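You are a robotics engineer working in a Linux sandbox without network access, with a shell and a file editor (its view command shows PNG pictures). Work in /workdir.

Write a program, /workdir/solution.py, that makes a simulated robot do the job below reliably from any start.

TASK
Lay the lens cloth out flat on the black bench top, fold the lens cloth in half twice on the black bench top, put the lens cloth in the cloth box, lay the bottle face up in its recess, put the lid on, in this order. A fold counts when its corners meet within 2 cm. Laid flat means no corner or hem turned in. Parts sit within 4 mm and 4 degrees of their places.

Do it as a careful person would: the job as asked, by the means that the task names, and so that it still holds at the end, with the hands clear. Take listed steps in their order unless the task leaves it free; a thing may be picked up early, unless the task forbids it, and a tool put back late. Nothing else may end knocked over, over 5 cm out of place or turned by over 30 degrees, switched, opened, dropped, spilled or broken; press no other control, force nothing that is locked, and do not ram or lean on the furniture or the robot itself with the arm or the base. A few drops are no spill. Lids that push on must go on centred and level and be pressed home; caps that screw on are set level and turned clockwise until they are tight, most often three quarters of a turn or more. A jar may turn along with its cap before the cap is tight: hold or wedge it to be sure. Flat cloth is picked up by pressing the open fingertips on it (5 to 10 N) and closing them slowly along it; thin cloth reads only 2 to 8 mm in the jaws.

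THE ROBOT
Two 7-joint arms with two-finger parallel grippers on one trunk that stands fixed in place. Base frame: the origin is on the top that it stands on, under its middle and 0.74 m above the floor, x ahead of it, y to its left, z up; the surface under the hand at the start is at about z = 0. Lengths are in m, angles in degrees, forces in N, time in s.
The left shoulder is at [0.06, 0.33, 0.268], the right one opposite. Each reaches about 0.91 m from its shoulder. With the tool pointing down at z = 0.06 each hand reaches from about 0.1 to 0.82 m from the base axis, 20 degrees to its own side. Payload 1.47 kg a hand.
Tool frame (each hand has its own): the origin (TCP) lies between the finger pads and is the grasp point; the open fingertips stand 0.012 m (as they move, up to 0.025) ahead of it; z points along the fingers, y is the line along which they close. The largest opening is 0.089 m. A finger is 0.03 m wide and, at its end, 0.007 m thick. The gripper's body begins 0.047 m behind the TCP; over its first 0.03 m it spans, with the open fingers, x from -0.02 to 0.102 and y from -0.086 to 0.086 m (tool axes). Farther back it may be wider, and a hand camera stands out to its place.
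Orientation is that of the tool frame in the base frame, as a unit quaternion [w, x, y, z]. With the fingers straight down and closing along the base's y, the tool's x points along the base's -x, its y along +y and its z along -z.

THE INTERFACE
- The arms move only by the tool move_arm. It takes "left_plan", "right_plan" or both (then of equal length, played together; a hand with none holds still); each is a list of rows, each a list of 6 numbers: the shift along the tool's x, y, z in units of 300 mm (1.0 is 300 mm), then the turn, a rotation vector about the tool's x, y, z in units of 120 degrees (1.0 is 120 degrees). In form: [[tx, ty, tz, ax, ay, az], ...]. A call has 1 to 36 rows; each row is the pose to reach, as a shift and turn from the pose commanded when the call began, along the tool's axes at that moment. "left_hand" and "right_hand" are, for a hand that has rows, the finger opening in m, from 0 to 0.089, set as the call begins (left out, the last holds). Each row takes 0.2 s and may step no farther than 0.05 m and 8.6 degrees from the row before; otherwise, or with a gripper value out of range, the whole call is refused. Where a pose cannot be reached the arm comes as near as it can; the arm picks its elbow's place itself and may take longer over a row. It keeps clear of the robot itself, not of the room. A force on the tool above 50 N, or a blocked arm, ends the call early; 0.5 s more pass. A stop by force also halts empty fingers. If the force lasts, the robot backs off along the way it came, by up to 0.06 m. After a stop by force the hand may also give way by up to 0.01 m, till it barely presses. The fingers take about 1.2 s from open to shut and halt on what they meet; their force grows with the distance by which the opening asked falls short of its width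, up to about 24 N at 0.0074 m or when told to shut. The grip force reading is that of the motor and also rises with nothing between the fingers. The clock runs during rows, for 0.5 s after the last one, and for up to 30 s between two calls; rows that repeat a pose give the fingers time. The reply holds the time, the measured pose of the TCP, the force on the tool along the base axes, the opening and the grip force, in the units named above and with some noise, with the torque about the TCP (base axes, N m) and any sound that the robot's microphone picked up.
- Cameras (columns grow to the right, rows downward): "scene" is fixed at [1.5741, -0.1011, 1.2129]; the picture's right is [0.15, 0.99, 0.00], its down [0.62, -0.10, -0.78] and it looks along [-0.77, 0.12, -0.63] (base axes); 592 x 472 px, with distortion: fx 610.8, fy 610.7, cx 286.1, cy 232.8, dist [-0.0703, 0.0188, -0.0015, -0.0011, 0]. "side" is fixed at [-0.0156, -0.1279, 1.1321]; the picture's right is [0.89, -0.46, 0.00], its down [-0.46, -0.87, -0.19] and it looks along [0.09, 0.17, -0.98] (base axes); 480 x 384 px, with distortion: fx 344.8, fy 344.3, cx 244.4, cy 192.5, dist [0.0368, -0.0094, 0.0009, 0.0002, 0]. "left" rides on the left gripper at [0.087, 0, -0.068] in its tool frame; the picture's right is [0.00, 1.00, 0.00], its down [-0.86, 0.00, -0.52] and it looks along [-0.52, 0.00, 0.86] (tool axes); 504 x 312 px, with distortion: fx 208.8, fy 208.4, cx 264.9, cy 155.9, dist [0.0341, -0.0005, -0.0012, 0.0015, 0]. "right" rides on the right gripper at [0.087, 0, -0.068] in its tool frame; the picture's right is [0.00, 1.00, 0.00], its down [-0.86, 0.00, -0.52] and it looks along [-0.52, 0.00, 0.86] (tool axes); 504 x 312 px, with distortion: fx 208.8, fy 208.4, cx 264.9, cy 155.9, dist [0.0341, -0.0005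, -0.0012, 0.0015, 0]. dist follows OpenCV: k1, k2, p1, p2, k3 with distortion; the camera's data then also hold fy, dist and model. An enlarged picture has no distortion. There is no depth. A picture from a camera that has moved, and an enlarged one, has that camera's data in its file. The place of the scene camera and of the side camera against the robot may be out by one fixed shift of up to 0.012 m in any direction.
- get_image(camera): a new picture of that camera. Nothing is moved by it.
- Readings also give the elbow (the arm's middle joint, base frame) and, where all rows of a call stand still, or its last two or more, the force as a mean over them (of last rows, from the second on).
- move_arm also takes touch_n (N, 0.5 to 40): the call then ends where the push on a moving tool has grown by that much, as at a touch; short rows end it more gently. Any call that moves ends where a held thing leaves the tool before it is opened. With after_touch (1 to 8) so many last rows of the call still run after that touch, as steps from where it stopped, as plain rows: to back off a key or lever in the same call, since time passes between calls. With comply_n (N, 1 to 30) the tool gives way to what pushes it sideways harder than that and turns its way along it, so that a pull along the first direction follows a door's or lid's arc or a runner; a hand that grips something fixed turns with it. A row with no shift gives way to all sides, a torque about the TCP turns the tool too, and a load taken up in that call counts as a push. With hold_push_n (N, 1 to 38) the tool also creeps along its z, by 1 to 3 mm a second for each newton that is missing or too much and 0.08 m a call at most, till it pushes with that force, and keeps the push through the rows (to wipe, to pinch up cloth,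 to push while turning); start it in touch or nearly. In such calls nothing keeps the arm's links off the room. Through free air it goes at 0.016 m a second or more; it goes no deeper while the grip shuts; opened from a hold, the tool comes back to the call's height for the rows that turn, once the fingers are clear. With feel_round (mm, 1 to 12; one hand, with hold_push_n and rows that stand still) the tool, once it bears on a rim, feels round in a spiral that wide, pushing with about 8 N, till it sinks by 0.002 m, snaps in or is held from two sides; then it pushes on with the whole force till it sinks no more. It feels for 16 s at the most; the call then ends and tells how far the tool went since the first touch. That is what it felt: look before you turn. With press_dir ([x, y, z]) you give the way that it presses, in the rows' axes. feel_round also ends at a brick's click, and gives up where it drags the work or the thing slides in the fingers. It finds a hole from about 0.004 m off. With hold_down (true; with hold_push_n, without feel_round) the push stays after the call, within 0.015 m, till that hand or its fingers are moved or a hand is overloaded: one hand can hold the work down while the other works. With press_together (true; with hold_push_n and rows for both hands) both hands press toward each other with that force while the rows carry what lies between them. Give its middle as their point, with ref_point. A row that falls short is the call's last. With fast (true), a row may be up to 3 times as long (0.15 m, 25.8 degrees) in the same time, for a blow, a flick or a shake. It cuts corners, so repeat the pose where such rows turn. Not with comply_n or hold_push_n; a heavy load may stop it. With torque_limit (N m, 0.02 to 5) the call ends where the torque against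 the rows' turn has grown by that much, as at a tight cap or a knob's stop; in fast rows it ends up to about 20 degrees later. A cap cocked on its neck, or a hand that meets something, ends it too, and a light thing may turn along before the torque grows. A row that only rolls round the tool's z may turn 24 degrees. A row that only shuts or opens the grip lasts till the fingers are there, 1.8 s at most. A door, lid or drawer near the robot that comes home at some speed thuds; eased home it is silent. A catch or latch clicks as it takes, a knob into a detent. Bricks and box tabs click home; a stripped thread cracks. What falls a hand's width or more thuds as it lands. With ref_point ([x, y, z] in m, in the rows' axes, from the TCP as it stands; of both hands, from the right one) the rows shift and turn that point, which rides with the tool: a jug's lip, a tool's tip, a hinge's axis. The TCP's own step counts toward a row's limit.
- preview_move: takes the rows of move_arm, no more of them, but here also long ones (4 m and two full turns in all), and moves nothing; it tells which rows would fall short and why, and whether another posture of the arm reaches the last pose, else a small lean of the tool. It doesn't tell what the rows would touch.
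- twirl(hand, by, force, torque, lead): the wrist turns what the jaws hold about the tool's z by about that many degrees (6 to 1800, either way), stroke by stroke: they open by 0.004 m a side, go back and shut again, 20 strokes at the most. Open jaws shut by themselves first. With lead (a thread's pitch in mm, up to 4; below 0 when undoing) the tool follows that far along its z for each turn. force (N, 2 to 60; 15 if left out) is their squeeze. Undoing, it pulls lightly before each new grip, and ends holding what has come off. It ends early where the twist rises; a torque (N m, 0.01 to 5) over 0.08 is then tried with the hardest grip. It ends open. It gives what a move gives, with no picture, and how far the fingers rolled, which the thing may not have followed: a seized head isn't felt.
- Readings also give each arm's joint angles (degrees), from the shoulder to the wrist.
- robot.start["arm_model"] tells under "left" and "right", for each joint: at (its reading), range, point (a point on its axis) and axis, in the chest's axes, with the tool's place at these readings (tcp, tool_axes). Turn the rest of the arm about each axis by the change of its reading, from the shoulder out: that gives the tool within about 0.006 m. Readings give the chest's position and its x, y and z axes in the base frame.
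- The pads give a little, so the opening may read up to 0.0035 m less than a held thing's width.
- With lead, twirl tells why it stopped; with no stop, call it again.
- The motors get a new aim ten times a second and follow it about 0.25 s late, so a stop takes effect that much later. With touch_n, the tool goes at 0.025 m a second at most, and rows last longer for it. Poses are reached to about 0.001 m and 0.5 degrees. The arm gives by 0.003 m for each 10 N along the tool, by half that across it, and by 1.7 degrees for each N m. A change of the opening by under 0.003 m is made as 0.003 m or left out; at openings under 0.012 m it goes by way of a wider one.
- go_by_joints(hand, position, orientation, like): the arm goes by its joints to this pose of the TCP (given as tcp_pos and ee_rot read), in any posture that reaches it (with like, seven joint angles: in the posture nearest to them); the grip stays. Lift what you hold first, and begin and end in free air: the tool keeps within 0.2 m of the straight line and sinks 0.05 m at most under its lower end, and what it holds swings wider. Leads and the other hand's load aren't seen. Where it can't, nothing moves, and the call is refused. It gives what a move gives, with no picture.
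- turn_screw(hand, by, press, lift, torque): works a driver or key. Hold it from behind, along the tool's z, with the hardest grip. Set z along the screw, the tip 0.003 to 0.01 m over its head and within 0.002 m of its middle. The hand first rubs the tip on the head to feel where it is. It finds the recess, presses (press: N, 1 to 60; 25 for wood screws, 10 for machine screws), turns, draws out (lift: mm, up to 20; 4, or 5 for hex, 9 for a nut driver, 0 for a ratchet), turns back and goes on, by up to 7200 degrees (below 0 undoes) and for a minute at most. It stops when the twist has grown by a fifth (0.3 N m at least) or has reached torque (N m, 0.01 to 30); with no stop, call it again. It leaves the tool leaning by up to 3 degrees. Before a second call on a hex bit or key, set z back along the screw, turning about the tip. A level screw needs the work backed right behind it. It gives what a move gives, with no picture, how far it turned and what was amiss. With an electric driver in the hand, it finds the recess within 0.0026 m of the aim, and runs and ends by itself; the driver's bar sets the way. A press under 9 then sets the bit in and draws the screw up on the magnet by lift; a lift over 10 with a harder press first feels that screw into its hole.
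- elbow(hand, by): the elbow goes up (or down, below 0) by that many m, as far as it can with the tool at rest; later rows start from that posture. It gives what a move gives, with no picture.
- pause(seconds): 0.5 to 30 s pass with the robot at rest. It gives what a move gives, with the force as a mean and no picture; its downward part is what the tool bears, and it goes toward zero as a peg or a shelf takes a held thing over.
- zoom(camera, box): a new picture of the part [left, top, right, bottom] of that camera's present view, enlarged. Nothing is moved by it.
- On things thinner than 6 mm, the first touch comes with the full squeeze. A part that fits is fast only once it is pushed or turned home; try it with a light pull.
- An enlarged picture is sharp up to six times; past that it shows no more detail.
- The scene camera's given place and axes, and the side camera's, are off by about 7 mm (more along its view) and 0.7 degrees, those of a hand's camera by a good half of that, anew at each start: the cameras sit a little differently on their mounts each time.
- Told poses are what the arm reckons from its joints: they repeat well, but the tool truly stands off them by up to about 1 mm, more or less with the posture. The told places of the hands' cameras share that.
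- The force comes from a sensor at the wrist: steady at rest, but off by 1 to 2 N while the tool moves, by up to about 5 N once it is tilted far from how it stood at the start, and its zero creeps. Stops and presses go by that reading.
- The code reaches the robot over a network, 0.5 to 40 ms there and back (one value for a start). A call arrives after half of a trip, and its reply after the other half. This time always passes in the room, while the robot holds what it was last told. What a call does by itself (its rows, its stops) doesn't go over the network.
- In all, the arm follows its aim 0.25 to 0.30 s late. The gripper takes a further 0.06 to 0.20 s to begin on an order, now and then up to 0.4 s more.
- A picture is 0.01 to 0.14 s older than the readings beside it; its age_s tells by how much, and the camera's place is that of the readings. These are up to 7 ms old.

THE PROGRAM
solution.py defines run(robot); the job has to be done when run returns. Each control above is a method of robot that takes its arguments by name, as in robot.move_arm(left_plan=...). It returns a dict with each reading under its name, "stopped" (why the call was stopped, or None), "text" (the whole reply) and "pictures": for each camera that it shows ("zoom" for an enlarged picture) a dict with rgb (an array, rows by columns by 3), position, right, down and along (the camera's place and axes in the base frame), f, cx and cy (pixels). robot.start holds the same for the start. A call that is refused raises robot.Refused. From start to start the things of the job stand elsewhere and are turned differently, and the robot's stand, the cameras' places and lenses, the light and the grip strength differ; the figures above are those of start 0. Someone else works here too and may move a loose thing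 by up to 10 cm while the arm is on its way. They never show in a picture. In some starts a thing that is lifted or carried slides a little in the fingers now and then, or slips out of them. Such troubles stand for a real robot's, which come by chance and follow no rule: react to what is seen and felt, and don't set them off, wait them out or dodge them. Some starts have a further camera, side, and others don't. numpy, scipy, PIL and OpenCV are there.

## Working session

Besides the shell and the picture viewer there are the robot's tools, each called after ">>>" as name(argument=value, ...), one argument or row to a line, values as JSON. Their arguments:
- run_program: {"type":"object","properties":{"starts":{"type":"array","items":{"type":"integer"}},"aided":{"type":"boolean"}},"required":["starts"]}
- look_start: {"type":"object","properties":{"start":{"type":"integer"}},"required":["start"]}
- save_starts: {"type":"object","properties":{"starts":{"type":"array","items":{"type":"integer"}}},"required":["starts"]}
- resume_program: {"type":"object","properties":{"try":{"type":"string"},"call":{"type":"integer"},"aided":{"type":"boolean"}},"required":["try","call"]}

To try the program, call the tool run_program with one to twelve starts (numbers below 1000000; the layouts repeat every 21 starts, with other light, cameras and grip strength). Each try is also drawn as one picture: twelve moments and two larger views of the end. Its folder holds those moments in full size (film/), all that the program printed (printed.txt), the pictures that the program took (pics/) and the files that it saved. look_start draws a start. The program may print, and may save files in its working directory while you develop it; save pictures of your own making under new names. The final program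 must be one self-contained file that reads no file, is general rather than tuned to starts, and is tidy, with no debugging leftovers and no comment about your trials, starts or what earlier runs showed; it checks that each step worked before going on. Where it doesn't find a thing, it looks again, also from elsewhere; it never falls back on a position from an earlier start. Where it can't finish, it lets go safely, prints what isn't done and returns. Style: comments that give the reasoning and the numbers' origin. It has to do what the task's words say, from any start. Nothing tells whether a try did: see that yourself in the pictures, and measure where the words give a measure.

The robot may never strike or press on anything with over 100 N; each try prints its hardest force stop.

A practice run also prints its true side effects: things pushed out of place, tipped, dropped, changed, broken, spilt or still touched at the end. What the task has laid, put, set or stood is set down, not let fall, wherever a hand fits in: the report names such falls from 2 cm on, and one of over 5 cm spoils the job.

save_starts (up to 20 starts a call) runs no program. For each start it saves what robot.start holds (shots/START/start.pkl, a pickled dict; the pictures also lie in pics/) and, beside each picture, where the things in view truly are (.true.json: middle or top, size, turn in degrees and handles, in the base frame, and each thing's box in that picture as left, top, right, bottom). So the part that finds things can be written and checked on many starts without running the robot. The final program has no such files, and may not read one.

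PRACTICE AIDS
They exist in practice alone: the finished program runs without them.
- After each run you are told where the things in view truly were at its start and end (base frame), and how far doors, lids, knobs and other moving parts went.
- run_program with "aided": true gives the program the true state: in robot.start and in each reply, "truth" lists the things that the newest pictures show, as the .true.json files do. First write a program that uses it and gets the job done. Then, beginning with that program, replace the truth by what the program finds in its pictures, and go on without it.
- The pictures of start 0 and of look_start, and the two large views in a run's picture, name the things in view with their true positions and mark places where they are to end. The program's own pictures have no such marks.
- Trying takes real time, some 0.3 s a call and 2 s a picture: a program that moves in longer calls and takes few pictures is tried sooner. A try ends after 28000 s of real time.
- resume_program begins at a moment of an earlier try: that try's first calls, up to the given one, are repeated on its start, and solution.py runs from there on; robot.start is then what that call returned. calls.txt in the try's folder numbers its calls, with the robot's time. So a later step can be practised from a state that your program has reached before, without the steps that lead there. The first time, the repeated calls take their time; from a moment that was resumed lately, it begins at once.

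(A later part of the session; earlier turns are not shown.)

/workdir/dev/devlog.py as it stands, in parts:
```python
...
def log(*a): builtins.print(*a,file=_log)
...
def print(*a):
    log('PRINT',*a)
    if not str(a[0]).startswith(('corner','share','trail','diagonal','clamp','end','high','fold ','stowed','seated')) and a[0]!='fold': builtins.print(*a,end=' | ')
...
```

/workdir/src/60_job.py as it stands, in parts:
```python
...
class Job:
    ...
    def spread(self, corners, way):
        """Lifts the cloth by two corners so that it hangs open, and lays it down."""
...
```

```bash
cd /workdir && cat > dev/t51.py <<'E'
import re,glob,sys
for d in sorted(glob.glob('runs/06[0-9]_start*')+glob.glob('runs/05[5-9]_start*')):
    try: L=open(d+'/log.txt').read().split('\n')
    except: continue
    out=[];corn=[];nsp=0
    for l in L:
        if l.startswith('BEGIN spread'): nsp+=1
        if l.startswith('BEGIN tend'): corn=[]
        m=re.match(r'PRINT corner \[(.*)\] (-?\d+) (-?\d+)',l)
        if m:
            x,y=map(float,m.group(1).split()); corn.append((x,y,m.group(2),m.group(3)))
        if l.startswith('BEGIN first_fold'):
            ym=sum(c[1] for c in corn)/max(len(corn),1)
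            out.append('\n    sp%d #%s '%(nsp,l.split()[-1])+' '.join('%s%s %s/%s'%('F' if c[0]>0.35 else 'N','L' if c[1]>ym else 'R',c[2],c[3]) for c in sorted(corn,key=lambda c:(c[0]>0.35,c[1]>ym)))+' ->')
        m=re.match(r'PRINT TRUE miss ([\d.]+)',l)
        if m: out.append(str(int(round(float(m.group(1))*1000))))
        if l.startswith('PRINT folding the cloth'): out.append('X('+l[25:50]+')')
        if l.startswith('PRINT DONE'): out.append('DONE '+l.split()[-1])
    if out or nsp: print(d[5:],'spreads',nsp,' '.join(out))
E
python3 dev/t51.py; grep -h -B1 -A1 "\] elbow" runs/06*/log.txt | grep " j \[" | sed 's/F .* j /j /' | head -60
```

```text
060_start42 spreads 5 
060_start43 spreads 3 
    sp3 #355  -> 7 12 9 DONE 888.2
060_start44 spreads 2 
    sp2 #209  -> 4 13 12 DONE 653.7
060_start45 spreads 1 
    sp1 #578  -> 30
060_start46 spreads 5 
060_start47 spreads 1 
    sp1 #170  -> 13 14 14 DONE 676.0
060_start48 spreads 5 
    sp5 #582  -> 17 17
060_start49 spreads 1 
    sp1 #271  -> 9 10 16 DONE 704.9
060_start50 spreads 6 
    sp1 #201  -> 21 X(not all layers are in the)
060_start51 spreads 1 
    sp1 #338  -> 27 25 25 DONE 827.9
060_start52 spreads 3 
    sp1 #219  -> 21 X(the left arm has no room ) 
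    sp3 #541  -> 16 X(the left arm has no room )
060_start53 spreads 1 
    sp1 #223  -> 9 15 15 DONE 722.9
062_start54 spreads 1 
    sp1 #179 NR 3/0 NL 7/0 FR 6/1 FL 7/0 -> 22 14 12 DONE 625.2
062_start55 spreads 2 
    sp2 #286 NR 3/0 NL 7/0 FR 5/0 FL 5/2 -> 9 16 19 DONE 777.3
062_start56 spreads 7 
062_start57 spreads 2 
    sp1 #283 NR 3/0 NL 4/0 FR 5/3 FL 2/2 -> 7 12 X(stopped in row 2 (right h)
062_start58 spreads 6 
    sp2 #333 NR 8/9 NL 5/1 FR 7/0 FL 6/1 -> 10 X(not all layers are in the)
062_start59 spreads 2 
062_start60 spreads 3 
    sp1 #229 NR 8/5 NL 7/9 FR 5/0 FL 2/4 -> 13 13 X(not all layers are in the) 
    sp3 #639 NR 10/1 NL 11/3 FR 7/0 FL 0/0 -> 12 16 25
062_start61 spreads 2 
    sp1 #218 NR 5/0 NL 5/0 FR 5/0 FL 9/10 -> 21 53 33 X(the fold is not neat)
062_start62 spreads 3 
    sp3 #341 NR 4/3 NL 6/7 FR 3/0 FL 7/2 -> 17 12 21 DONE 935.1
062_start63 spreads 1 
    sp1 #159 NR 6/0 NL 3/2 FR 5/0 FL 6/5 -> 9 14 16 DONE 546.9
062_start64 spreads 1 
    sp1 #217 NR 5/2 NL 3/0 FR 4/3 FL 5/3 -> 10 14 17 DONE 647.6
062_start65 spreads 5 
    sp5 #342 NR 3/0 NL 7/8 FR 0/0 FL 4/0 -> 15 8 10 DONE 913.3
063_start66 spreads 8 
    sp3 #293 NR 6/5 NL 12/2 FR 7/0 FL 0/0 -> 25 26 23 X(the fold is not neat)
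063_start67 spreads 4 
    sp2 #436 NR 8/0 NL 6/2 FR 3/3 FL 2/2 -> 20 26 X(the fold is not neat) 
    sp4 #937 NR 7/0 NL 5/0 FR 4/1 FL 7/0 -> 7
063_start68 spreads 3 
    sp3 #490 NR 4/0 NL 5/5 FR 4/0 FL 5/5 -> 12 22 23 DONE 1162.7
063_start69 spreads 1 
    sp1 #202 NR 3/0 NL 2/0 FR 3/3 FL 7/4 -> 9 13 13 DONE 628.5
063_start70 spreads 1 
    sp1 #164 NR 4/2 NL 4/1 FR 7/3 FL 2/0 -> 9 25 13 DONE 595.7
063_start71 spreads 3 
    sp3 #397 NR 2/0 NL 5/0 FR 9/0 FL 3/0 -> 16 21 22 DONE 954.5
063_start72 spreads 3 
    sp1 #187 NR 3/0 NL 4/0 FR 3/4 FL 9/3 -> 8 8 9 X(the fold is not neat)
063_start73 spreads 4 
    sp1 #302 NR 7/0 NL 7/2 FR 3/0 FL 8/7 -> 9 11 23 X(the fold is not neat) 
    sp4 #767 NR 6/1 NL 9/1 FR 3/0 FL 5/4 -> 11 20 15
063_start74 spreads 7 
063_start75 spreads 10 
    sp3 #385 NR 4/0 NL 6/0 FR 5/8 FL 9/1 -> 34 X(the fold is not neat) 
    sp10 #816 NR 9/0 NL 6/7 FR 4/3 FL 2/1 -> 16 21 21
063_start76 spreads 1 
    sp1 #183 NR 6/4 NL 10/9 FR 2/0 FL 6/5 -> 15 19 21 DONE 623.4
063_start77 spreads 2 
065_start78 spreads 10 
065_start79 spreads 3 
    sp3 #325 NR 4/0 NL 6/0 FR 6/0 FL 4/0 -> 5 14 13 DONE 832.4
065_start80 spreads 2 
    sp2 #302 NR 3/0 NL 3/0 FR 7/3 FL 4/0 -> 8 9 9 DONE 934.2
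065_start81 spreads 6 
    sp6 #709 NR 11/0 NL 7/6 FR 2/0 FL 13/3 -> 24 31 35
065_start82 spreads 3 
    sp3 #498 NR 9/3 NL 7/5 FR 4/2 FL 3/0 -> 27 19 16 DONE 1078.0
065_start83 spreads 7 
065_start84 spreads 1 
    sp1 #297 NR 6/0 NL 7/4 FR 3/0 FL 3/0 -> 11 11 10
065_start85 spreads 6 
    sp4 #501 NR 7/0 NL 2/0 FR 11/12 FL 5/2 -> 25 X(the fold is not neat)
065_start86 spreads 8 
065_start87 spreads 8 
065_start88 spreads 2 
    sp2 #398 NR 7/3 NL 3/0 FR 5/0 FL 5/4 -> 7 13 16 DONE 1052.5
065_start89 spreads 5 
    sp5 #591 NR 4/2 NL 9/7 FR 5/0 FL 7/7 -> 26 24 24 X(the fold is not neat)
     left [  0.205   0.382   0.096 -90.348  13.472  40.338] j [11, -30, -61, 161, -3, 72, -124]
     left [  0.205   0.382   0.097 -90.348  13.307  40.343] j [-11, -19, -35, 161, 9, 72, -137]
     left [  0.301   0.381   0.104 -90.165  -0.378  20.603] j [10, -34, -41, 165, -3, 50, -111]
     left [  0.301   0.381   0.105 -90.247  -0.282  20.538] j [9, -33, -39, 165, -1, 50, -112]
     right [ 0.152 -0.238  0.082 24.247 25.671 15.114] j [56, -29, -21, 169, -5, 68, 20]
     right [ 0.151 -0.238  0.082 24.363 25.651 15.137] j [43, -28, -5, 169, 1, 68, 13]
     left [  0.204   0.383   0.095 -90.     11.603  40.443] j [9, -31, -60, 162, -4, 71, -125]
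     left [  0.205   0.383   0.095 -90.174  11.828  40.421] j [-13, -20, -35, 162, 9, 71, -138]
     left [  0.303   0.383   0.103 -90.33    0.223  20.87 ] j [10, -31, -40, 164, -1, 50, -113]
     left [  0.304   0.383   0.103 -90.33    0.305  20.95 ] j [-7, -26, -20, 163, 12, 51, -124]
     right [  0.233  -0.157   0.08  -87.324   2.522  -0.347] j [33, -29, 12, 170, 12, 40, 122]
     right [  0.233  -0.157   0.08  -87.324   2.522  -0.347] j [33, -29, 12, 170, 12, 40, 122]
     right [  0.169  -0.222   0.082 159.475  30.024  -4.612] j [63, -38, -47, 170, -10, 64, -124]
     right [  0.168  -0.222   0.082 159.592  30.034  -4.582] j [45, -30, -25, 170, 4, 63, -136]
     left [  0.204   0.38    0.097 -89.826  12.875  40.486] j [10, -30, -60, 162, -3, 72, -124]
     left [  0.204   0.38    0.097 -89.826  13.039  40.482] j [-11, -19, -35, 161, 8, 72, -137]
     left [  0.303   0.382   0.101 -90.165  -0.051  21.269] j [11, -32, -42, 164, -2, 49, -112]
     left [  0.304   0.382   0.101 -90.165  -0.051  21.269] j [-7, -26, -20, 164, 13, 50, -124]
     left [  0.304   0.179   0.102 -89.676  -0.081  -0.081] j [40, -24, -10, 163, -6, 41, -53]
     left [  0.305   0.179   0.102 -89.838  -0.081  -0.243] j [40, -24, -9, 163, -6, 41, -53]
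     left [  0.305   0.28    0.103  90.164   0.189 -18.231] j [34, -27, -11, 163, -27, 54, 133]
     left [  0.305   0.28    0.104  89.672   0.029 -18.152] j [34, -27, -11, 164, -27, 54, 132]
     right [ 0.088 -0.173  0.082 80.014  3.927 20.601] j [63, -32, 19, 169, 10, 63, -9]
     right [ 0.088 -0.173  0.082 80.103  3.658 20.533] j [63, -32, 19, 169, 10, 63, -9]
     right [ 0.182 -0.207  0.081 28.835 16.299 12.043] j [55, -29, -14, 168, -5, 60, 18]
     right [ 0.181 -0.207  0.081 28.835 16.328 11.932] j [55, -29, -14, 168, -5, 60, 18]
     left [  0.205   0.431   0.096 -90.17   11.232  32.22 ] j [8, -33, -61, 158, -12, 70, -122]
     left [  0.205   0.431   0.096 -90.17   11.235  32.064] j [-29, -18, -20, 159, 7, 69, -141]
     left [  0.305   0.431   0.104 -90.      0.162   9.083] j [8, -32, -40, 163, -16, 48, -104]
     left [  0.305   0.431   0.103 -90.      0.324   9.083] j [-9, -27, -19, 163, -1, 46, -116]
     right [   0.21    -0.18     0.08  -100.418    5.216    7.181] j [31, -32, 17, 170, 10, 49, 138]
     right [   0.21    -0.18     0.08  -100.418    5.216    7.181] j [31, -32, 17, 170, 10, 49, 138]
     left [  0.203   0.48    0.095 -90.083  14.477  21.152] j [2, -27, -53, 156, -17, 67, -122]
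     left [  0.203   0.48    0.095 -90.083  14.639  21.149] j [-15, -20, -34, 156, -7, 65, -131]
     left [  0.206   0.475   0.095 -90.326   2.794  11.685] j [-29, -36, -24, 169, -9, 55, -131]
     left [  0.206   0.475   0.095 -90.326   2.713  11.766] j [-37, -34, -14, 169, -2, 55, -137]
     left [  0.203   0.48    0.094 -89.917  14.785  21.517] j [2, -26, -53, 156, -16, 67, -122]
     left [  0.204   0.48    0.094 -89.834  14.759  21.513] j [-18, -18, -31, 156, -6, 65, -132]
     left [  0.3     0.48    0.101 -89.676   0.081   0.081] j [6, -31, -42, 162, -29, 45, -99]
     left [  0.3     0.479   0.1   -89.838   0.081   0.081] j [-12, -26, -22, 163, -14, 42, -111]
     left [  0.306   0.279   0.104  90.     -0.081 -18.152] j [35, -27, -12, 163, -27, 54, 133]
     left [  0.306   0.279   0.104  90.     -0.081 -18.152] j [35, -27, -12, 163, -27, 54, 133]
     right [ 0.163 -0.227  0.081 -9.29  31.021 -3.568] j [34, -29, -13, 170, 10, 65, 27]
     right [ 0.163 -0.227  0.081 -9.29  31.021 -3.568] j [34, -28, -13, 170, 10, 65, 27]
     right [ 0.087 -0.172  0.082 80.173  4.93  29.602] j [70, -20, 10, 162, 3, 66, -3]
     right [ 0.088 -0.173  0.082 80.173  5.018 29.673] j [70, -20, 10, 163, 3, 66, -3]
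     right [   0.173   -0.217    0.081 -172.957   23.581    7.814] j [70, -34, -39, 168, -13, 64, -138]
     right [   0.173   -0.217    0.081 -173.074   23.591    7.79 ] j [53, -29, -20, 168, -2, 63, -147]
     left [  0.205   0.481   0.095 -90.499  14.804  21.348] j [3, -25, -53, 155, -16, 67, -123]
     left [  0.206   0.481   0.095 -90.582  14.891  21.241] j [-18, -18, -31, 156, -6, 65, -133]
     left [  0.302   0.48    0.1   -89.919   0.243  -0.081] j [8, -31, -44, 162, -30, 46, -98]
     left [  0.304   0.48    0.099 -90.      0.243  -0.081] j [-9, -25, -23, 163, -15, 41, -109]
     right [  0.19   -0.2     0.081 174.176  19.321   5.594] j [75, -35, -43, 167, -17, 60, -121]
     right [  0.19   -0.2     0.08  174.176  19.326   5.708] j [62, -30, -28, 167, -7, 58, -129]
     left [  0.205   0.381   0.095 -90.087  12.972  40.637] j [10, -30, -60, 161, -3, 71, -125]
     left [  0.204   0.381   0.095 -90.     12.932  40.619] j [-10, -19, -36, 161, 8, 72, -137]
     left [  0.301   0.38    0.104 -89.753  -0.045  20.856] j [9, -33, -39, 164, -1, 50, -112]
     left [  0.302   0.38    0.104 -89.753  -0.045  20.856] j [-8, -27, -19, 164, 12, 51, -123]
     right [ 0.152 -0.239  0.081 24.272 26.527 14.478] j [57, -29, -22, 168, -5, 68, 19]
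     right [ 0.152 -0.239  0.081 24.388 26.372 14.592] j [43, -27, -7, 169, 1, 68, 13]
```

```bash
cd /workdir && cat > dev/t52.py <<'E'
# true corners at flat, after fold 1, fold 2, stow: relative to ideal
import re,glob,sys,ast,numpy as np
np.set_printoptions(suppress=True,linewidth=200)
for d in sorted(glob.glob('runs/06[0-9]_start*')):
    try: L=open(d+'/log.txt').read().split('\n')
    except: continue
    last=None;names=None;stage=0
    for i,l in enumerate(L):
        m=re.match(r'   cloth (\[\[.*\]\])',l)
        if m: last=np.array(ast.literal_eval(m.group(1)))*1000
        if l.startswith('BEGIN first_fold'):
            c=last; mid=c.mean(0)
            names=[('F' if p[0]>mid[0] else 'N')+('L' if p[1]>mid[1] else 'R') for p in c]
            order=[names.index(n) for n in ('NL','NR','FR','FL')] if len(set(names))==4 else None
            if order is None: continue
            A=[names[1],names[3]]
            print(d[5:],'A=',A,'flat z',[int(c[k,2]) for k in order],'diag NL-FR %.0f NR-FL %.0f'%(np.linalg.norm(c[order[0],:2]-c[order[2],:2]),np.linalg.norm(c[order[1],:2]-c[order[3],:2])))
            stage=0
        if l.startswith('PRINT TRUE miss') and names and order:
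            stage+=1; c=last[order]
            if stage==1: print('      f1 NL-NR',(c[0]-c[1]).round(),'FL-FR',(c[3]-c[2]).round(),'z',c[:,2].round(), 'len L %.0f R %.0f'%(np.linalg.norm(c[0,:2]-c[3,:2]),np.linalg.norm(c[1,:2]-c[2,:2])),l[11:])
            else: print('      f%d'%stage,' '.join(n+str((p-np.r_[c[:,:2].mean(0),0]).round().astype(int)) for n,p in zip(('NL','NR','FR','FL'),c)),l[11:])
E
python3 dev/t52.py
```

```text
060_start43 A= ['FL', 'NR'] flat z [1, 1, 1, 1] diag NL-FR 438 NR-FL 434
      f1 NL-NR [-2.  6.  3.] FL-FR [-1.  5.  1.] z [13. 10.  1.  2.] len L 309 R 308 miss 0.007
      f2 NL[ 0 -2  1] NR[ 2 -4  1] FR[0 4 8] FL[-1  2 10] miss 0.012
      f3 NL[-1  5  6] NR[ 3 -2  5] FR[ 1 -1 11] FL[-3 -2 12] miss 0.009
060_start44 A= ['FR', 'NL'] flat z [1, 1, 1, 4] diag NL-FR 439 NR-FL 439
      f1 NL-NR [-2. -4.  0.] FL-FR [-1.  1.  2.] z [ 4.  4.  8. 10.] len L 312 R 311 miss 0.004
      f2 NL[ 1 -2  2] NR[-2  0  3] FR[ 2  0 13] FL[ 0  2 14] miss 0.013
      f3 NL[3 1 8] NR[2 3 9] FR[-1 -2 18] FL[-5 -2 17] miss 0.012
060_start45 A= ['FR', 'NL'] flat z [19, 1, 20, 2] diag NL-FR 414 NR-FL 445
      f1 NL-NR [13. -5. 14.] FL-FR [19. 23.  4.] z [21.  7.  1.  5.] len L 305 R 299 miss 0.030
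060_start47 A= ['NR', 'FL'] flat z [2, 1, 10, 1] diag NL-FR 446 NR-FL 423
      f1 NL-NR [-8.  3.  2.] FL-FR [-12.   4.   0.] z [5. 3. 1. 1.] len L 311 R 315 miss 0.013
      f2 NL[ 2 -1  1] NR[-5  0  2] FR[ 8 -2  1] FL[-5  3  3] miss 0.014
      f3 NL[4 2 5] NR[-2  1  7] FR[ 6 -3  7] FL[-8  1  9] miss 0.014
060_start48 A= ['FR', 'NL'] flat z [12, 6, 11, 5] diag NL-FR 432 NR-FL 442
      f1 NL-NR [ 7.  7. 14.] FL-FR [4. 4. 4.] z [17.  3.  1.  5.] len L 313 R 316 miss 0.017
      f2 NL[-4  3  1] NR[ 2 -9  2] FR[-2  2  6] FL[ 4  5 11] miss 0.017
060_start49 A= ['FL', 'NR'] flat z [11, 1, 10, 1] diag NL-FR 437 NR-FL 416
      f1 NL-NR [-3.  4.  8.] FL-FR [-4.  6.  2.] z [17.  9.  1.  3.] len L 310 R 311 miss 0.009
      f2 NL[1 1 1] NR[-2 -3  3] FR[ 4 -1  3] FL[-3  4  9] miss 0.010
      f3 NL[2 7 5] NR[2 1 6] FR[ 2 -4  9] FL[-6 -3 14] miss 0.016
060_start50 A= ['FR', 'NL'] flat z [1, 1, 9, 1] diag NL-FR 425 NR-FL 441
      f1 NL-NR [5. 7. 1.] FL-FR [12. 14. -9.] z [ 3.  2. 10.  1.] len L 309 R 302 miss 0.021
060_start51 A= ['FL', 'NR'] flat z [6, 18, 11, 2] diag NL-FR 428 NR-FL 427
      f1 NL-NR [-15.  20.   9.] FL-FR [4. 8. 6.] z [10.  1.  7. 13.] len L 313 R 294 miss 0.027
      f2 NL[3 8 1] NR[-11 -12   6] FR[ 5 -1 11] FL[ 3  4 15] miss 0.025
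      f3 NL[ 2 14  5] NR[-11  -6  14] FR[ 6 -4 15] FL[ 3 -2 23] miss 0.025
060_start52 A= ['NR', 'FL'] flat z [1, 17, 1, 17] diag NL-FR 444 NR-FL 425
      f1 NL-NR [-7.  4.  6.] FL-FR [-11.   1.  18.] z [ 7.  1.  2. 20.] len L 310 R 314 miss 0.021
060_start52 A= ['FL', 'NR'] flat z [1, 15, 1, 18] diag NL-FR 431 NR-FL 411
      f1 NL-NR [-9. 11.  7.] FL-FR [-7.  1. 12.] z [ 8.  1.  6. 18.] len L 305 R 303 miss 0.016
060_start53 A= ['FR', 'NL'] flat z [4, 6, 1, 1] diag NL-FR 435 NR-FL 444
      f1 NL-NR [5. 4. 7.] FL-FR [3. 6. 6.] z [ 8.  1. 16. 22.] len L 310 R 312 miss 0.009
      f2 NL[-3 -2  1] NR[ 1 -2  5] FR[ 0  0 11] FL[ 2  4 14] miss 0.015
      f3 NL[-1  5  5] NR[ 1  1 10] FR[ 0 -3 16] FL[ 1 -2 18] miss 0.015
062_start54 A= ['NR', 'FL'] flat z [1, 1, 3, 1] diag NL-FR 442 NR-FL 424
      f1 NL-NR [-11.   2.   0.] FL-FR [-3. 21.  7.] z [1. 1. 1. 8.] len L 310 R 303 miss 0.022
      f2 NL[1 7 1] NR[-1 -2  3] FR[ 1 -6  3] FL[-2  2 14] miss 0.014
      f3 NL[ 0  9 18] NR[ 0 -3 19] FR[ 2 -3 21] FL[-2 -2 23] miss 0.012
062_start55 A= ['NR', 'FL'] flat z [1, 1, 1, 7] diag NL-FR 442 NR-FL 427
      f1 NL-NR [-6.  4.  0.] FL-FR [-7.  6.  0.] z [1. 1. 9. 9.] len L 310 R 311 miss 0.009
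      f2 NL[2 2 1] NR[-5  2  3] FR[ 7 -4 13] FL[-3  0 15] miss 0.016
      f3 NL[4 5 8] NR[-1  4  9] FR[ 5 -6 16] FL[-8 -4 19] miss 0.019
062_start57 A= ['NR', 'FL'] flat z [1, 3, 6, 1] diag NL-FR 443 NR-FL 439
      f1 NL-NR [-5.  4.  0.] FL-FR [-4.  6.  1.] z [1. 1. 1. 2.] len L 314 R 313 miss 0.007
      f2 NL[1 1 3] NR[-5  0  6] FR[ 6 -3  3] FL[-1  1  9] miss 0.012
062_start58 A= ['FL', 'NR'] flat z [3, 15, 1, 1] diag NL-FR 439 NR-FL 432
      f1 NL-NR [-1.  7.  7.] FL-FR [-6.  5.  1.] z [8. 1. 1. 2.] len L 309 R 314 miss 0.010
062_start60 A= ['NL', 'FR'] flat z [9, 8, 1, 1] diag NL-FR 432 NR-FL 442
      f1 NL-NR [7. 7. 9.] FL-FR [6. 6. 0.] z [10.  1.  5.  5.] len L 313 R 314 miss 0.013
      f2 NL[-4  2  1] NR[-2  2  4] FR[ 2 -6 10] FL[4 4 8] miss 0.013
062_start60 A= ['FR', 'NL'] flat z [1, 1, 1, 1] diag NL-FR 431 NR-FL 435
      f1 NL-NR [ 1.  5. -1.] FL-FR [ 2. 10.  6.] z [ 3.  4.  4. 10.] len L 312 R 311 miss 0.012
      f2 NL[-6  4  9] NR[-1 -1  7] FR[ 3 -8 14] FL[ 3  6 20] miss 0.016
      f3 NL[-3 12  9] NR[0 4 7] FR[  0 -12  16] FL[ 3 -4 20] miss 0.025
062_start61 A= ['FL', 'NR'] flat z [1, 1, 1, 12] diag NL-FR 440 NR-FL 429
      f1 NL-NR [-9.  7.  1.] FL-FR [-11.  14.  11.] z [ 5.  4.  5. 16.] len L 310 R 312 miss 0.021
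      f2 NL[  8   8 -28] NR[  8   0 -18] FR[ 2 -4 11] FL[-18  -3  18] miss 0.053
      f3 NL[ 9 -1  5] NR[-8 14 12] FR[11 -7 29] FL[-12  -7  28] miss 0.033
062_start62 A= ['FL', 'NR'] flat z [10, 4, 1, 6] diag NL-FR 441 NR-FL 432
      f1 NL-NR [-5. -1. 16.] FL-FR [-6.  2.  1.] z [17.  1.  8.  9.] len L 311 R 312 miss 0.017
      f2 NL[1 1 1] NR[-4  1  3] FR[ 6 -1  9] FL[-4 -2 11] miss 0.012
      f3 NL[5 6 5] NR[0 3 8] FR[ 5 -4 15] FL[-9 -6 16] miss 0.021
062_start63 A= ['FL', 'NR'] flat z [4, 1, 1, 6] diag NL-FR 441 NR-FL 430
      f1 NL-NR [-7.  4.  4.] FL-FR [-3.  4.  7.] z [ 5.  1.  3. 10.] len L 315 R 311 miss 0.009
      f2 NL[0 2 1] NR[-6 -1  3] FR[ 8 -1  6] FL[-2  1 10] miss 0.014
      f3 NL[1 7 5] NR[-5  0  7] FR[ 7 -3 13] FL[-4 -4 15] miss 0.016
062_start64 A= ['FL', 'NR'] flat z [1, 3, 5, 6] diag NL-FR 443 NR-FL 433
      f1 NL-NR [-5.  7.  1.] FL-FR [-5.  4.  8.] z [2. 1. 1. 9.] len L 313 R 313 miss 0.010
      f2 NL[0 3 1] NR[-6 -1  3] FR[ 8 -2  1] FL[-2  1 11] miss 0.014
      f3 NL[3 6 7] NR[-2 -2  8] FR[ 5 -1  8] FL[-7 -2 18] miss 0.017
062_start65 A= ['NL', 'FR'] flat z [10, 1, 1, 1] diag NL-FR 439 NR-FL 442
      f1 NL-NR [ 7.  4. 13.] FL-FR [-1.  1.  1.] z [14.  1.  1.  2.] len L 309 R 317 miss 0.015
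      f2 NL[-2  0  1] NR[ 2 -5  5] FR[0 3 6] FL[0 2 8] miss 0.008
      f3 NL[-3  5  5] NR[ 2 -3  9] FR[ 2 -1 11] FL[-2 -1 13] miss 0.010
063_start66 A= ['NL', 'FR'] flat z [1, 6, 1, 2] diag NL-FR 422 NR-FL 442
      f1 NL-NR [9. 2. 0.] FL-FR [13. 21. -5.] z [1. 1. 8. 3.] len L 307 R 303 miss 0.025
      f2 NL[-5  4  9] NR[13 -8  4] FR[-10  -6  15] FL[ 1 10 19] miss 0.026
      f3 NL[-4  4  5] NR[12 -8  5] FR[-9 -6  6] FL[ 1 10 10] miss 0.023
063_start67 A= ['NR', 'FL'] flat z [5, 1, 7, 6] diag NL-FR 442 NR-FL 420
      f1 NL-NR [-9.  7.  2.] FL-FR [ -6. -19.   4.] z [5. 3. 1. 5.] len L 309 R 306 miss 0.020
      f2 NL[ 7 -1  2] NR[ 8 -6  4] FR[-10  13   1] FL[-6 -6 16] miss 0.026
063_start67 A= ['NR', 'FL'] flat z [1, 1, 4, 1] diag NL-FR 441 NR-FL 432
      f1 NL-NR [-3.  3.  1.] FL-FR [-6.  3.  0.] z [3. 2. 5. 5.] len L 308 R 311 miss 0.007
063_start68 A= ['FL', 'NR'] flat z [8, 3, 1, 11] diag NL-FR 443 NR-FL 434
      f1 NL-NR [-4.  5.  8.] FL-FR [-7.  3.  9.] z [11.  3.  8. 17.] len L 308 R 311 miss 0.012
      f2 NL[6 2 1] NR[ 0 -2  3] FR[ 3 -4 12] FL[-9  4 17] miss 0.022
      f3 NL[4 6 5] NR[ 3 -1  7] FR[ 5 -4 12] FL[-11  -2  21] miss 0.023
063_start69 A= ['FL', 'NR'] flat z [1, 1, 5, 1] diag NL-FR 445 NR-FL 431
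      f1 NL-NR [-6.  3.  2.] FL-FR [-9.  1.  2.] z [3. 1. 1. 3.] len L 310 R 313 miss 0.009
      f2 NL[ 0 -1  1] NR[-5 -4  3] FR[6 2 3] FL[-2  3  5] miss 0.013
      f3 NL[3 6 5] NR[-4 -2  7] FR[6 0 6] FL[-5 -4 10] miss 0.013
063_start70 A= ['FR', 'NL'] flat z [1, 1, 1, 1] diag NL-FR 429 NR-FL 445
      f1 NL-NR [7. 4. 2.] FL-FR [6. 6. 4.] z [ 3.  1. 10. 14.] len L 310 R 311 miss 0.009
      f2 NL[-1  5  1] NR[8 0 2] FR[-7 -8 18] FL[-1  3 25] miss 0.025
      f3 NL[0 6 5] NR[ 6 -2  7] FR[-2 -2 12] FL[-4 -2 13] miss 0.013
063_start71 A= ['NL', 'FR'] flat z [1, 1, 1, 1] diag NL-FR 434 NR-FL 446
      f1 NL-NR [7. 4. 1.] FL-FR [ 5. 15.  4.] z [ 2.  1. 14. 18.] len L 311 R 313 miss 0.016
      f2 NL[2 1 4] NR[6 2 6] FR[-8 -8 15] FL[-1  4 25] miss 0.021
      f3 NL[ 4  6 10] NR[ 6  3 10] FR[ -8 -10  19] FL[-3  2 25] miss 0.022
063_start72 A= ['NR', 'FL'] flat z [1, 1, 4, 1] diag NL-FR 442 NR-FL 434
      f1 NL-NR [0. 8. 1.] FL-FR [-6.  2.  1.] z [2. 1. 1. 2.] len L 310 R 316 miss 0.008
      f2 NL[-1  0  1] NR[-2 -3  3] FR[5 1 3] FL[-2  3  5] miss 0.008
      f3 NL[-1  5  5] NR[-1 -2  7] FR[ 5 -2  7] FL[-2 -2 11] miss 0.009
063_start73 A= ['NR', 'FL'] flat z [3, 1, 2, 1] diag NL-FR 441 NR-FL 429
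      f1 NL-NR [-2.  9.  2.] FL-FR [-5.  2.  1.] z [6. 4. 1. 2.] len L 311 R 314 miss 0.009
      f2 NL[3 3 1] NR[ 1 -2  3] FR[ 0 -2  4] FL[-5  2  9] miss 0.011
      f3 NL[ 9  7 16] NR[ 6 -2 16] FR[-4 -5 19] FL[-12   1  22] miss 0.023
063_start73 A= ['FR', 'NL'] flat z [1, 1, 1, 1] diag NL-FR 437 NR-FL 439
      f1 NL-NR [ 7.  7. -5.] FL-FR [3. 1. 2.] z [ 5. 10. 12. 14.] len L 308 R 312 miss 0.011
      f2 NL[-2  0  6] NR[ 2 -4  5] FR[-1  2 23] FL[ 2  2 24] miss 0.020
      f3 NL[-1  4  9] NR[ 5  1 13] FR[-3 -1 22] FL[-1 -3 22] miss 0.015
063_start75 A= ['NR', 'FL'] flat z [2, 6, 12, 1] diag NL-FR 438 NR-FL 421
      f1 NL-NR [ 3. 14.  7.] FL-FR [  9. -33.   0.] z [11.  4.  1.  1.] len L 310 R 304 miss 0.034
063_start75 A= ['FL', 'NR'] flat z [11, 1, 7, 6] diag NL-FR 442 NR-FL 430
      f1 NL-NR [-4.  6. 11.] FL-FR [-12.  10.   5.] z [21. 10.  1.  6.] len L 302 R 310 miss 0.016
      f2 NL[4 0 1] NR[-3 -4  3] FR[ 7 -2 11] FL[-7  6 18] miss 0.021
      f3 NL[5 5 5] NR[-2 -2  8] FR[ 4 -3 14] FL[-8  0 21] miss 0.021
063_start76 A= ['FL', 'NR'] flat z [10, 6, 1, 10] diag NL-FR 441 NR-FL 434
      f1 NL-NR [ 1. -3. 15.] FL-FR [-5. -1.  7.] z [21.  6.  4. 11.] len L 309 R 315 miss 0.015
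      f2 NL[ 1 -6  1] NR[-4  0  9] FR[ 5  6 14] FL[-3  0 19] miss 0.019
      f3 NL[2 2 5] NR[ 0  0 14] FR[ 4  4 17] FL[-8 -4 22] miss 0.021
065_start79 A= ['FL', 'NR'] flat z [1, 1, 1, 1] diag NL-FR 437 NR-FL 439
      f1 NL-NR [-1.  5.  2.] FL-FR [-1.  4.  1.] z [9. 7. 8. 9.] len L 312 R 312 miss 0.005
      f2 NL[2 0 1] NR[ 0 -2  3] FR[ 1 -1 14] FL[-4  2 13] miss 0.014
      f3 NL[2 5 5] NR[ 2 -2  6] FR[ 2 -2 14] FL[-4  0 15] miss 0.013
065_start80 A= ['NR', 'FL'] flat z [1, 1, 4, 1] diag NL-FR 439 NR-FL 434
      f1 NL-NR [-5.  3.  1.] FL-FR [-3.  7.  1.] z [2. 1. 1. 2.] len L 314 R 312 miss 0.008
      f2 NL[ 2 -1  1] NR[-2 -2  3] FR[4 0 4] FL[-3  4  7] miss 0.009
      f3 NL[1 3 5] NR[-2 -3  7] FR[ 5 -2  8] FL[-3  1 12] miss 0.009
065_start81 A= ['FL', 'NR'] flat z [7, 1, 1, 11] diag NL-FR 441 NR-FL 409
      f1 NL-NR [-1. 12. 12.] FL-FR [-18. -11.  12.] z [25. 13.  1. 13.] len L 294 R 311 miss 0.024
      f2 NL[6 3 1] NR[ 3 -3  4] FR[ 6  7 15] FL[-15  -7  21] miss 0.031
      f3 NL[4 9 5] NR[ 4 -1  8] FR[ 8  3 16] FL[-16 -11  24] miss 0.035
065_start82 A= ['NR', 'FL'] flat z [7, 7, 6, 1] diag NL-FR 444 NR-FL 425
      f1 NL-NR [-15.  20.   9.] FL-FR [-6.  5.  0.] z [10.  1.  1.  1.] len L 311 R 302 miss 0.027
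      f2 NL[5 2 1] NR[-5 -8 13] FR[ 4 -1 15] FL[-4  6 15] miss 0.019
      f3 NL[1 7 5] NR[-1 -1 14] FR[ 6 -7 11] FL[-6  0 14] miss 0.016
065_start84 A= ['NL', 'FR'] flat z [9, 1, 5, 1] diag NL-FR 429 NR-FL 444
      f1 NL-NR [8. 5. 5.] FL-FR [7. 2. 2.] z [11.  6.  1.  3.] len L 312 R 313 miss 0.011
      f2 NL[-3  0  1] NR[ 1 -6  1] FR[-1  2  3] FL[3 4 7] miss 0.011
      f3 NL[-2  5  5] NR[ 2 -4  6] FR[-2  0  8] FL[ 2  0 12] miss 0.010
065_start85 A= ['FR', 'NL'] flat z [1, 11, 10, 3] diag NL-FR 425 NR-FL 441
      f1 NL-NR [6. 4. 0.] FL-FR [22. 11.  0.] z [1. 1. 1. 1.] len L 307 R 291 miss 0.025
065_start88 A= ['NR', 'FL'] flat z [1, 7, 1, 7] diag NL-FR 444 NR-FL 432
      f1 NL-NR [-5.  2.  5.] FL-FR [-4.  0.  1.] z [ 6.  1.  9. 10.] len L 313 R 312 miss 0.007
      f2 NL[ 2 -4  1] NR[-2 -2  4] FR[4 4 6] FL[-3  2 11] miss 0.013
      f3 NL[4 0 5] NR[0 0 9] FR[ 3  3 14] FL[-6 -2 17] miss 0.016
065_start89 A= ['FR', 'NL'] flat z [12, 5, 1, 9] diag NL-FR 429 NR-FL 443
      f1 NL-NR [10. -2. 15.] FL-FR [14. 22.  2.] z [16.  1.  5.  7.] len L 306 R 303 miss 0.026
      f2 NL[-6  2  1] NR[ 10 -10   3] FR[-5  0 10] FL[ 0  8 16] miss 0.024
      f3 NL[-7  7  7] NR[12 -8  8] FR[-5 -1 15] FL[-1  3 19] miss 0.024
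```

```bash
cd /workdir && cat > dev/t53.py <<'E'
# history of spreads: state after each spread(+draw)
import re,glob,sys,ast,numpy as np
for d in sorted(sum([glob.glob('runs/%s_start*'%r) for r in sys.argv[1:]],[])):
    L=open(d+'/log.txt').read().split('\n')
    last=None;out=[];share=None;pend=None;mend=''
    def desc():
        c=last; mid=c.mean(0)
        s='%.2f'%share[0]
        if share[0]>0.85:
            names=[('F' if p[0]>mid[0] else 'N')+('L' if p[1]>mid[1] else 'R') for p in c]
            # per corner: deficiency of both its sides
            sides=[np.linalg.norm(c[i,:2]-c[(i+1)%4,:2]) for i in range(4)]
            s+=' dA%.0f dB%.0f '%(np.linalg.norm(c[1,:2]-c[3,:2]),np.linalg.norm(c[0,:2]-c[2,:2]))
            s+=' '.join('%s%s%d/%d'%(names[i],'a' if i%2 else 'b',round((630-sides[i]-sides[i-1])/1.41),c[i,2]) for i in range(4) if 630-sides[i]-sides[i-1]>16 or c[i,2]>9)
        return s
    for l in L:
        m=re.match(r'   cloth (\[\[.*\]\])',l)
        if m: last=np.array(ast.literal_eval(m.group(1)))*1000
        m=re.match(r'PRINT share ([\d.]+)',l)
        if m: share=(float(m.group(1)),); cur=desc()
        if l.startswith('BEGIN knead'): mend+='k'
        if l.startswith('BEGIN tease'): mend+='t'
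        if l.startswith(('BEGIN unfurl','PRINT way','BEGIN first_fold')):
            if share: out.append('(%s %s)'%(mend,cur))
            mend=''
            out.append('U' if 'unfurl' in l else 'FOLD' if 'fold' in l else 'S'+l[10:].replace(' ',','))
        if l.startswith('PRINT laying'): out.append('!'+l[29:50])
    out.append('(%s %s)'%(mend,cur))
    print(d[5:],' '.join(out[1:]))
E
python3 dev/t53.py 062 063
```

```text
062_start54 U ( 0.44) S1,-70 ( 0.99 dA424 dB442 FRb22/3 FLa15/1) FOLD ( 0.99 dA424 dB442 FRb22/3 FLa15/1)
062_start55 U ( 0.48) S1,-70 ( 0.98 dA414 dB444 FRb25/1 NRa14/1 FLa17/11) S1,8 (t 0.99 dA427 dB442 FRb20/1 NRa12/1) FOLD ( 0.99 dA427 dB442 FRb20/1 NRa12/1)
062_start56 U ( 0.41) U ( 0.61) S1,-86 ( 1.00 dA390 dB444 FRb29/4 NRa37/20 NLb26/1 FLa18/10) S1,-96 ( 1.01 dA396 dB441 FLb28/12 FRa38/24 NRb25/1 NLa15/10) S1,-1 ( 1.00 dA391 dB445 FLb27/13 FRa39/22 NRb26/1 NLa14/10) S1,-2 (tk 1.01 dA398 dB445 FLb24/12 FRa39/15 NRb23/1) S1,1 (ttk 1.01 dA409 dB445 FLb20/4 FRa30/13 NRb16/1) S1,4 !it found no way there (ttkttkk 1.01 dA426 dB442 FLb16/7 FRa15/4 NLa8/10) S1,-1 ( 1.01 dA426 dB442 FLb16/7 FRa15/4 NLa8/10)
062_start57 U ( 0.49) U ( 0.67) S1,-10 (kt 1.01 dA439 dB443 ) FOLD ( 0.27) U ( 0.52) U ( 0.52) S-1,33 ( 0.54) U ( 0.51) U ( 0.51)
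062_start58 U ( 0.41) S-1,97 ( 0.92 dA404 dB416 NLb51/1 FLa40/1 FRb20/1 NRa31/8) S1,1 (tt 1.01 dA432 dB439 NRa11/15) FOLD ( 0.52) S-1,89 ( 0.51) U ( 0.25) S1,-19 ( 0.52) S1,-6 ( 0.53) U ( 0.72) S1,-86 ( 0.72)
062_start59 U ( 0.50) S1,19 ( 0.78) S-1,71 !the right hand fell s !it found no way there !it found no way there !it found no way there !it found no way there !it found no way there !it found no way there !it found no way there !it found no way there !it found no way there !it found no way there !it found no way there !it found no way there !it found no way there !it found no way there !it found no way there !it found no way there !it found no way there !it found no way there !it found no way there !it found no way there !it found no way there !it found no way there !it found no way there !it found no way there !it found no way there !it found no way there !it found no way there !it found no way there !it found no way there !it found no way there !it found no way there !it found no way there !it found no way there !it found no way there !it found no way there !it found no way there !it found no way there !it found no way there !it found no way there (ttttttttttttttttttttttttttttt 1.02 dA433 dB441 FLa9/10)
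062_start60 U ( 0.45) S1,70 (t 1.01 dA432 dB442 ) FOLD ( 0.27) U ( 0.60) U ( 0.64) S-1,-93 ( 1.01 dA423 dB446 NRa15/1 FRb12/1) S-1,-91 (t 1.01 dA431 dB435 NRb14/1 FRa13/1) FOLD ( 1.01 dA431 dB435 NRb14/1 FRa13/1)
062_start61 U ( 0.51) S1,-81 (tt 1.00 dA429 dB440 FLa14/12 FRb19/1) FOLD ( 0.22) U ( 0.68) S1,-86 !it found no way there !the right hand fell s !it found no way there !it found no way there !it found no way there !it found no way there !it found no way there !it found no way there !it found no way there !the right hand fell s !it found no way there !it found no way there !the right hand fell s !it found no way there !the right hand fell s !it found no way there !the right hand fell s !the right hand fell s !it found no way there !it found no way there !it found no way there !the right hand fell s !it found no way there !it found no way there !it found no way there !it found no way there (ttttttttt 1.01 dA422 dB437 NLa20/11 FLb21/1 FRa12/1)
062_start62 U ( 0.46) S-1,-97 ( 0.51) U ( 0.42) S-1,-100 ( 0.93 dA416 dB412 NRb50/2 NLa24/9 FLb11/1 FRa38/4) S1,89 (t 1.00 dA432 dB441 NLb5/10 FRb12/1) FOLD ( 1.00 dA432 dB441 NLb5/10 FRb12/1)
062_start63 U ( 0.50) S1,-85 ( 0.99 dA430 dB441 FRb17/1) FOLD ( 0.99 dA430 dB441 FRb17/1)
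062_start64 U ( 0.48) S1,-82 (t 1.00 dA433 dB443 ) FOLD ( 1.00 dA433 dB443 )
062_start65 U ( 0.43) S1,-67 ( 0.87 dA374 dB399 NLb58/1 FLa63/9 FRb65/1 NRa59/1) S-1,1 ( 0.87 dA385 dB374 NLb79/2 FLa79/9 FRb61/1 NRa60/2) S-1,-1 ( 0.87 dA379 dB374 NLb83/1 FLa82/9 FRb64/1 NRa65/3) S1,-87 ( 0.89 dA390 dB396 NRb53/3 NLa59/9 FLb57/1 FRa52/1) S1,0 (t 1.01 dA439 dB442 NLa3/10) FOLD ( 1.01 dA439 dB442 NLa3/10)
063_start66 U ( 0.43) S1,1 ( 0.91 dA408 dB432 FLb46/1 NLa42/1) S-1,-1 ( 0.93 dA399 dB395 NLb51/1 NRa78/1 FRb44/4 FLa18/1) S1,1 ( 0.99 dA422 dB442 FLb21/2 NLa13/1 FRa14/1) FOLD ( 0.27) U ( 0.56) S-1,0 ( 0.58) U ( 0.64) S1,1 (tk 0.99 dA424 dB422 NLb22/3 NRa28/1 FRb23/13 FLa17/1) S1,0 (kt 1.00 dA426 dB433 NLb14/10 NRa17/1 FRb19/5 FLa15/1) S1,1 (t 1.01 dA423 dB443 FLb15/1 NLa12/1 FRa13/1) S1,0 (t 1.01 dA421 dB443 FLb14/1 NLa13/1 NRb13/6 FRa14/1)
063_start67 U ( 0.46) S1,-1 ( 0.49) U ( 0.36) S1,-1 (kkttt 0.97 dA420 dB442 NLb13/5 NRa18/1 FRb16/7) FOLD ( 0.26) U ( 0.62) U ( 0.41) S1,-1 (tttkkk 1.00 dA423 dB441 FRb15/7 NRa18/1 NLb12/1) S1,0 (tttt 1.01 dA432 dB441 FRb12/4) FOLD ( 1.01 dA432 dB441 FRb12/4)
063_start68 U ( 0.52) S1,0 (ttt 1.02 dA425 dB446 FRa16/14 FLb12/8) S1,-1 (ttt 1.02 dA419 dB443 FRb15/1 FLa22/13 NLb13/9) S1,0 (k 1.01 dA434 dB443 FLa10/11) FOLD ( 1.01 dA434 dB443 FLa10/11)
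063_start69 U ( 0.47) S1,-1 ( 1.00 dA431 dB445 ) FOLD ( 1.00 dA431 dB445 )
063_start70 U ( 0.61) S1,1 ( 1.00 dA429 dB445 FLb15/1 FRa15/1) FOLD ( 1.00 dA429 dB445 FLb15/1 FRa15/1)
063_start71 U ( 0.37) S1,-1 (ttt 1.01 dA416 dB447 FRb17/1 NRa19/1) S1,0 (ttt 1.02 dA416 dB443 NLb13/1 FRb19/1 NRa22/1) S1,-1 (t 1.02 dA434 dB446 ) FOLD ( 1.02 dA434 dB446 )
063_start72 U ( 0.64) S1,-1 (k 1.01 dA434 dB442 FLa12/1) FOLD ( 0.24) U !the right hand has no ( 0.19) U !the right hand has no ( 0.18) U !the right hand has no ( 0.25) U ( 0.45) U ( 0.52) U ( 0.58) S1,-1 (kkkkk 1.00 dA411 dB439 NRb17/1 NLa27/21 FLb23/9 FRa13/13) S1,1 !the left hand fell sh !the cloth is not to b !the cloth is not to b !the cloth is not to b !the cloth is not to b !the cloth is not to b !the cloth is not to b !the cloth is not to b !the cloth is not to b !the cloth is not to b !the cloth is not to b !the cloth is not to b !the cloth is not to b !the cloth is not to b !the cloth is not to b !the cloth is not to b !the cloth is not to b !the cloth is not to b !the cloth is not to b !the cloth is not to b !the cloth is not to b !the cloth is not to b !the cloth is not to b !the cloth is not to b !the cloth is not to b !the cloth is not to b !the cloth is not to b (kt 1.00 dA413 dB443 NLb14/1 FLa17/19 FRb21/7 NRa17/11)
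063_start73 U ( 0.41) U ( 0.33) U ( 0.66) S1,0 ( 1.01 dA429 dB441 FRb16/2 FLa14/1) FOLD ( 0.24) U ( 0.62) S-1,-1 (k 1.01 dA421 dB443 NLb17/11 NRa19/1) S1,0 (k 1.01 dA426 dB441 FRb13/1 NRa13/11) S1,1 (kttt 1.01 dA437 dB439 ) FOLD ( 1.01 dA437 dB439 )
063_start74 U ( 0.59) S1,-1 (ttt 1.00 dA419 dB436 NLb17/3 NRa13/1 FRb19/1 FLa23/11) S1,0 (tttttt 1.01 dA399 dB439 NLb26/1 NRa26/1 FRb26/1 FLa26/11) S1,-1 (ttt 1.01 dA419 dB439 NRb17/6 FLb16/1 NLa22/11) S1,1 (kttkkk 1.01 dA389 dB438 NLb29/8 NRa29/1 FRb33/1 FLa33/19) S1,0 (tttttt 1.01 dA398 dB439 NLb25/6 NRa28/1 FRb28/1 FLa25/11) S1,1 (tttttt 1.01 dA398 dB437 FLb28/4 NLa26/1 NRb26/1 FRa28/12) S1,0 ( 1.01 dA399 dB438 FLb33/2 NLa28/1 NRb20/1 FRa25/15)
063_start75 U ( 0.43) S1,-1 ( 0.67) S-1,1 ( 0.66) U ( 0.41) S1,-1 (t 0.98 dA421 dB438 NRa18/6 FRb24/12 FLa13/1) FOLD ( 0.52) S-1,1 ( 0.53) U ( 0.55) S1,-1 ( 0.83) S1,0 ( 0.85) S-1,1 ( 0.85) S1,-1 ( 0.85) S1,0 ( 0.87 dA386 dB391 NRb57/1 FRa57/1 FLb65/13 NLa64/1) S1,-1 ( 1.00 dA430 dB442 NLb8/11) FOLD ( 1.00 dA430 dB442 NLb8/11)
063_start76 U ( 0.49) S-1,1 (kt 1.02 dA434 dB441 NLb10/10 FLa8/10) FOLD ( 1.02 dA434 dB441 NLb10/10 FLa8/10)
063_start77 U ( 0.44) S-1,-1 ( 0.50) S1,0 ( 0.02) U !no tip of the cloth i ( 0.03) U !no tip of the cloth i ( 0.03) U !no tip of the cloth i !the cloth is not to b ( 0.03) U !no tip of the cloth i ( 0.02) U !no tip of the cloth i ( 0.02) U !no tip of the cloth i ( 0.03) U !no tip of the cloth i ( 0.03) U !no tip of the cloth i ( 0.03) U !no tip of the cloth i ( 0.03) U !no tip of the cloth i ( 0.03) U !no tip of the cloth i ( 0.03) U !no tip of the cloth i ( 0.03) U !no tip of the cloth i ( 0.03) U !no tip of the cloth i ( 0.02) U !no tip of the cloth i ( 0.03) U !no tip of the cloth i ( 0.03) U !no tip of the cloth i ( 0.03) U !no tip of the cloth i (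 0.03) U !no tip of the cloth i ( 0.03) U !no tip of the cloth i ( 0.03) U !no tip of the cloth i ( 0.03) U !no tip of the cloth i ( 0.03) U !no tip of the cloth i ( 0.03) U !no tip of the cloth i ( 0.03) U !no tip of the cloth i ( 0.03) U !no tip of the cloth i ( 0.03) U !no tip of the cloth i ( 0.03) U !no tip of the cloth i ( 0.03) U !no tip of the cloth i ( 0.03) U !no tip of the cloth i ( 0.03) U !no tip of the cloth i ( 0.03) U !no tip of the cloth i ( 0.02) U !no tip of the cloth i ( 0.03) U !no tip of the cloth i ( 0.03) U !no tip of the cloth i ( 0.03) U ( 0.03)
```

```bash
cd /workdir && for r in $(ls runs | cut -c1-3 | sort -u | tail -28); do n=$(ls -d runs/${r}_start* 2>/dev/null| wc -l); f=$(ls runs/${r}_start*/log.txt 2>/dev/null | head -1); [ -n "$f" ] && echo $r $n $(grep -o "^\[#[0-9]* [0-9]*s real [0-9]*" $f | sed -n '1p;$p' | tr '\n' ' '); done
```

```text
038 1 [#1 0s real 1 [#48 445s real 327
039 1 [#1 0s real 1 [#49 446s real 302
040 1 [#1 0s real 1 [#50 438s real 253
041 1 [#1 0s real 0 [#32 371s real 124
042 1 [#1 0s real 0 [#67 440s real 301
043 1 [#1 0s real 0 [#37 398s real 107
044 1 [#1 0s real 1 [#26 388s real 82
045 1 [#1 0s real 0 [#90 444s real 400
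046 1 [#1 0s real 0 [#93 454s real 515
047 1 [#1 0s real 0 [#6 460s real 8
048 1 [#1 0s real 0 [#48 523s real 80
049 1 [#1 0s real 1 [#65 590s real 108
050 1 [#1 0s real 1 [#66 618s real 133
051 1 [#1 0s real 1 [#53 422s real 147
052 8 [#1 0s real 1 [#323 575s real 1305
053 1 [#1 0s real 1 [#24 413s real 60
054 1 [#1 0s real 1 [#52 448s real 119
055 1 [#1 0s real 0 [#71 469s real 199
056 1 [#1 0s real 1 [#32 356s real 110
057 1 [#1 0s real 0 [#30 347s real 86
058 1 [#1 0s real 0 [#65 409s real 165
059 1 [#1 0s real 0 [#110 517s real 371
060 12 [#1 0s real 1 [#636 1050s real 1733
061 1 [#1 0s real 1 [#95 528s real 247
062 12 [#1 0s real 1 [#372 625s real 935
063 12 [#1 0s real 1 [#972 1701s real 3589
064 1 [#1 0s real 1 [#56 565s real 874
065 12 [#1 0s real 1 [#854 1503s real 5236
```

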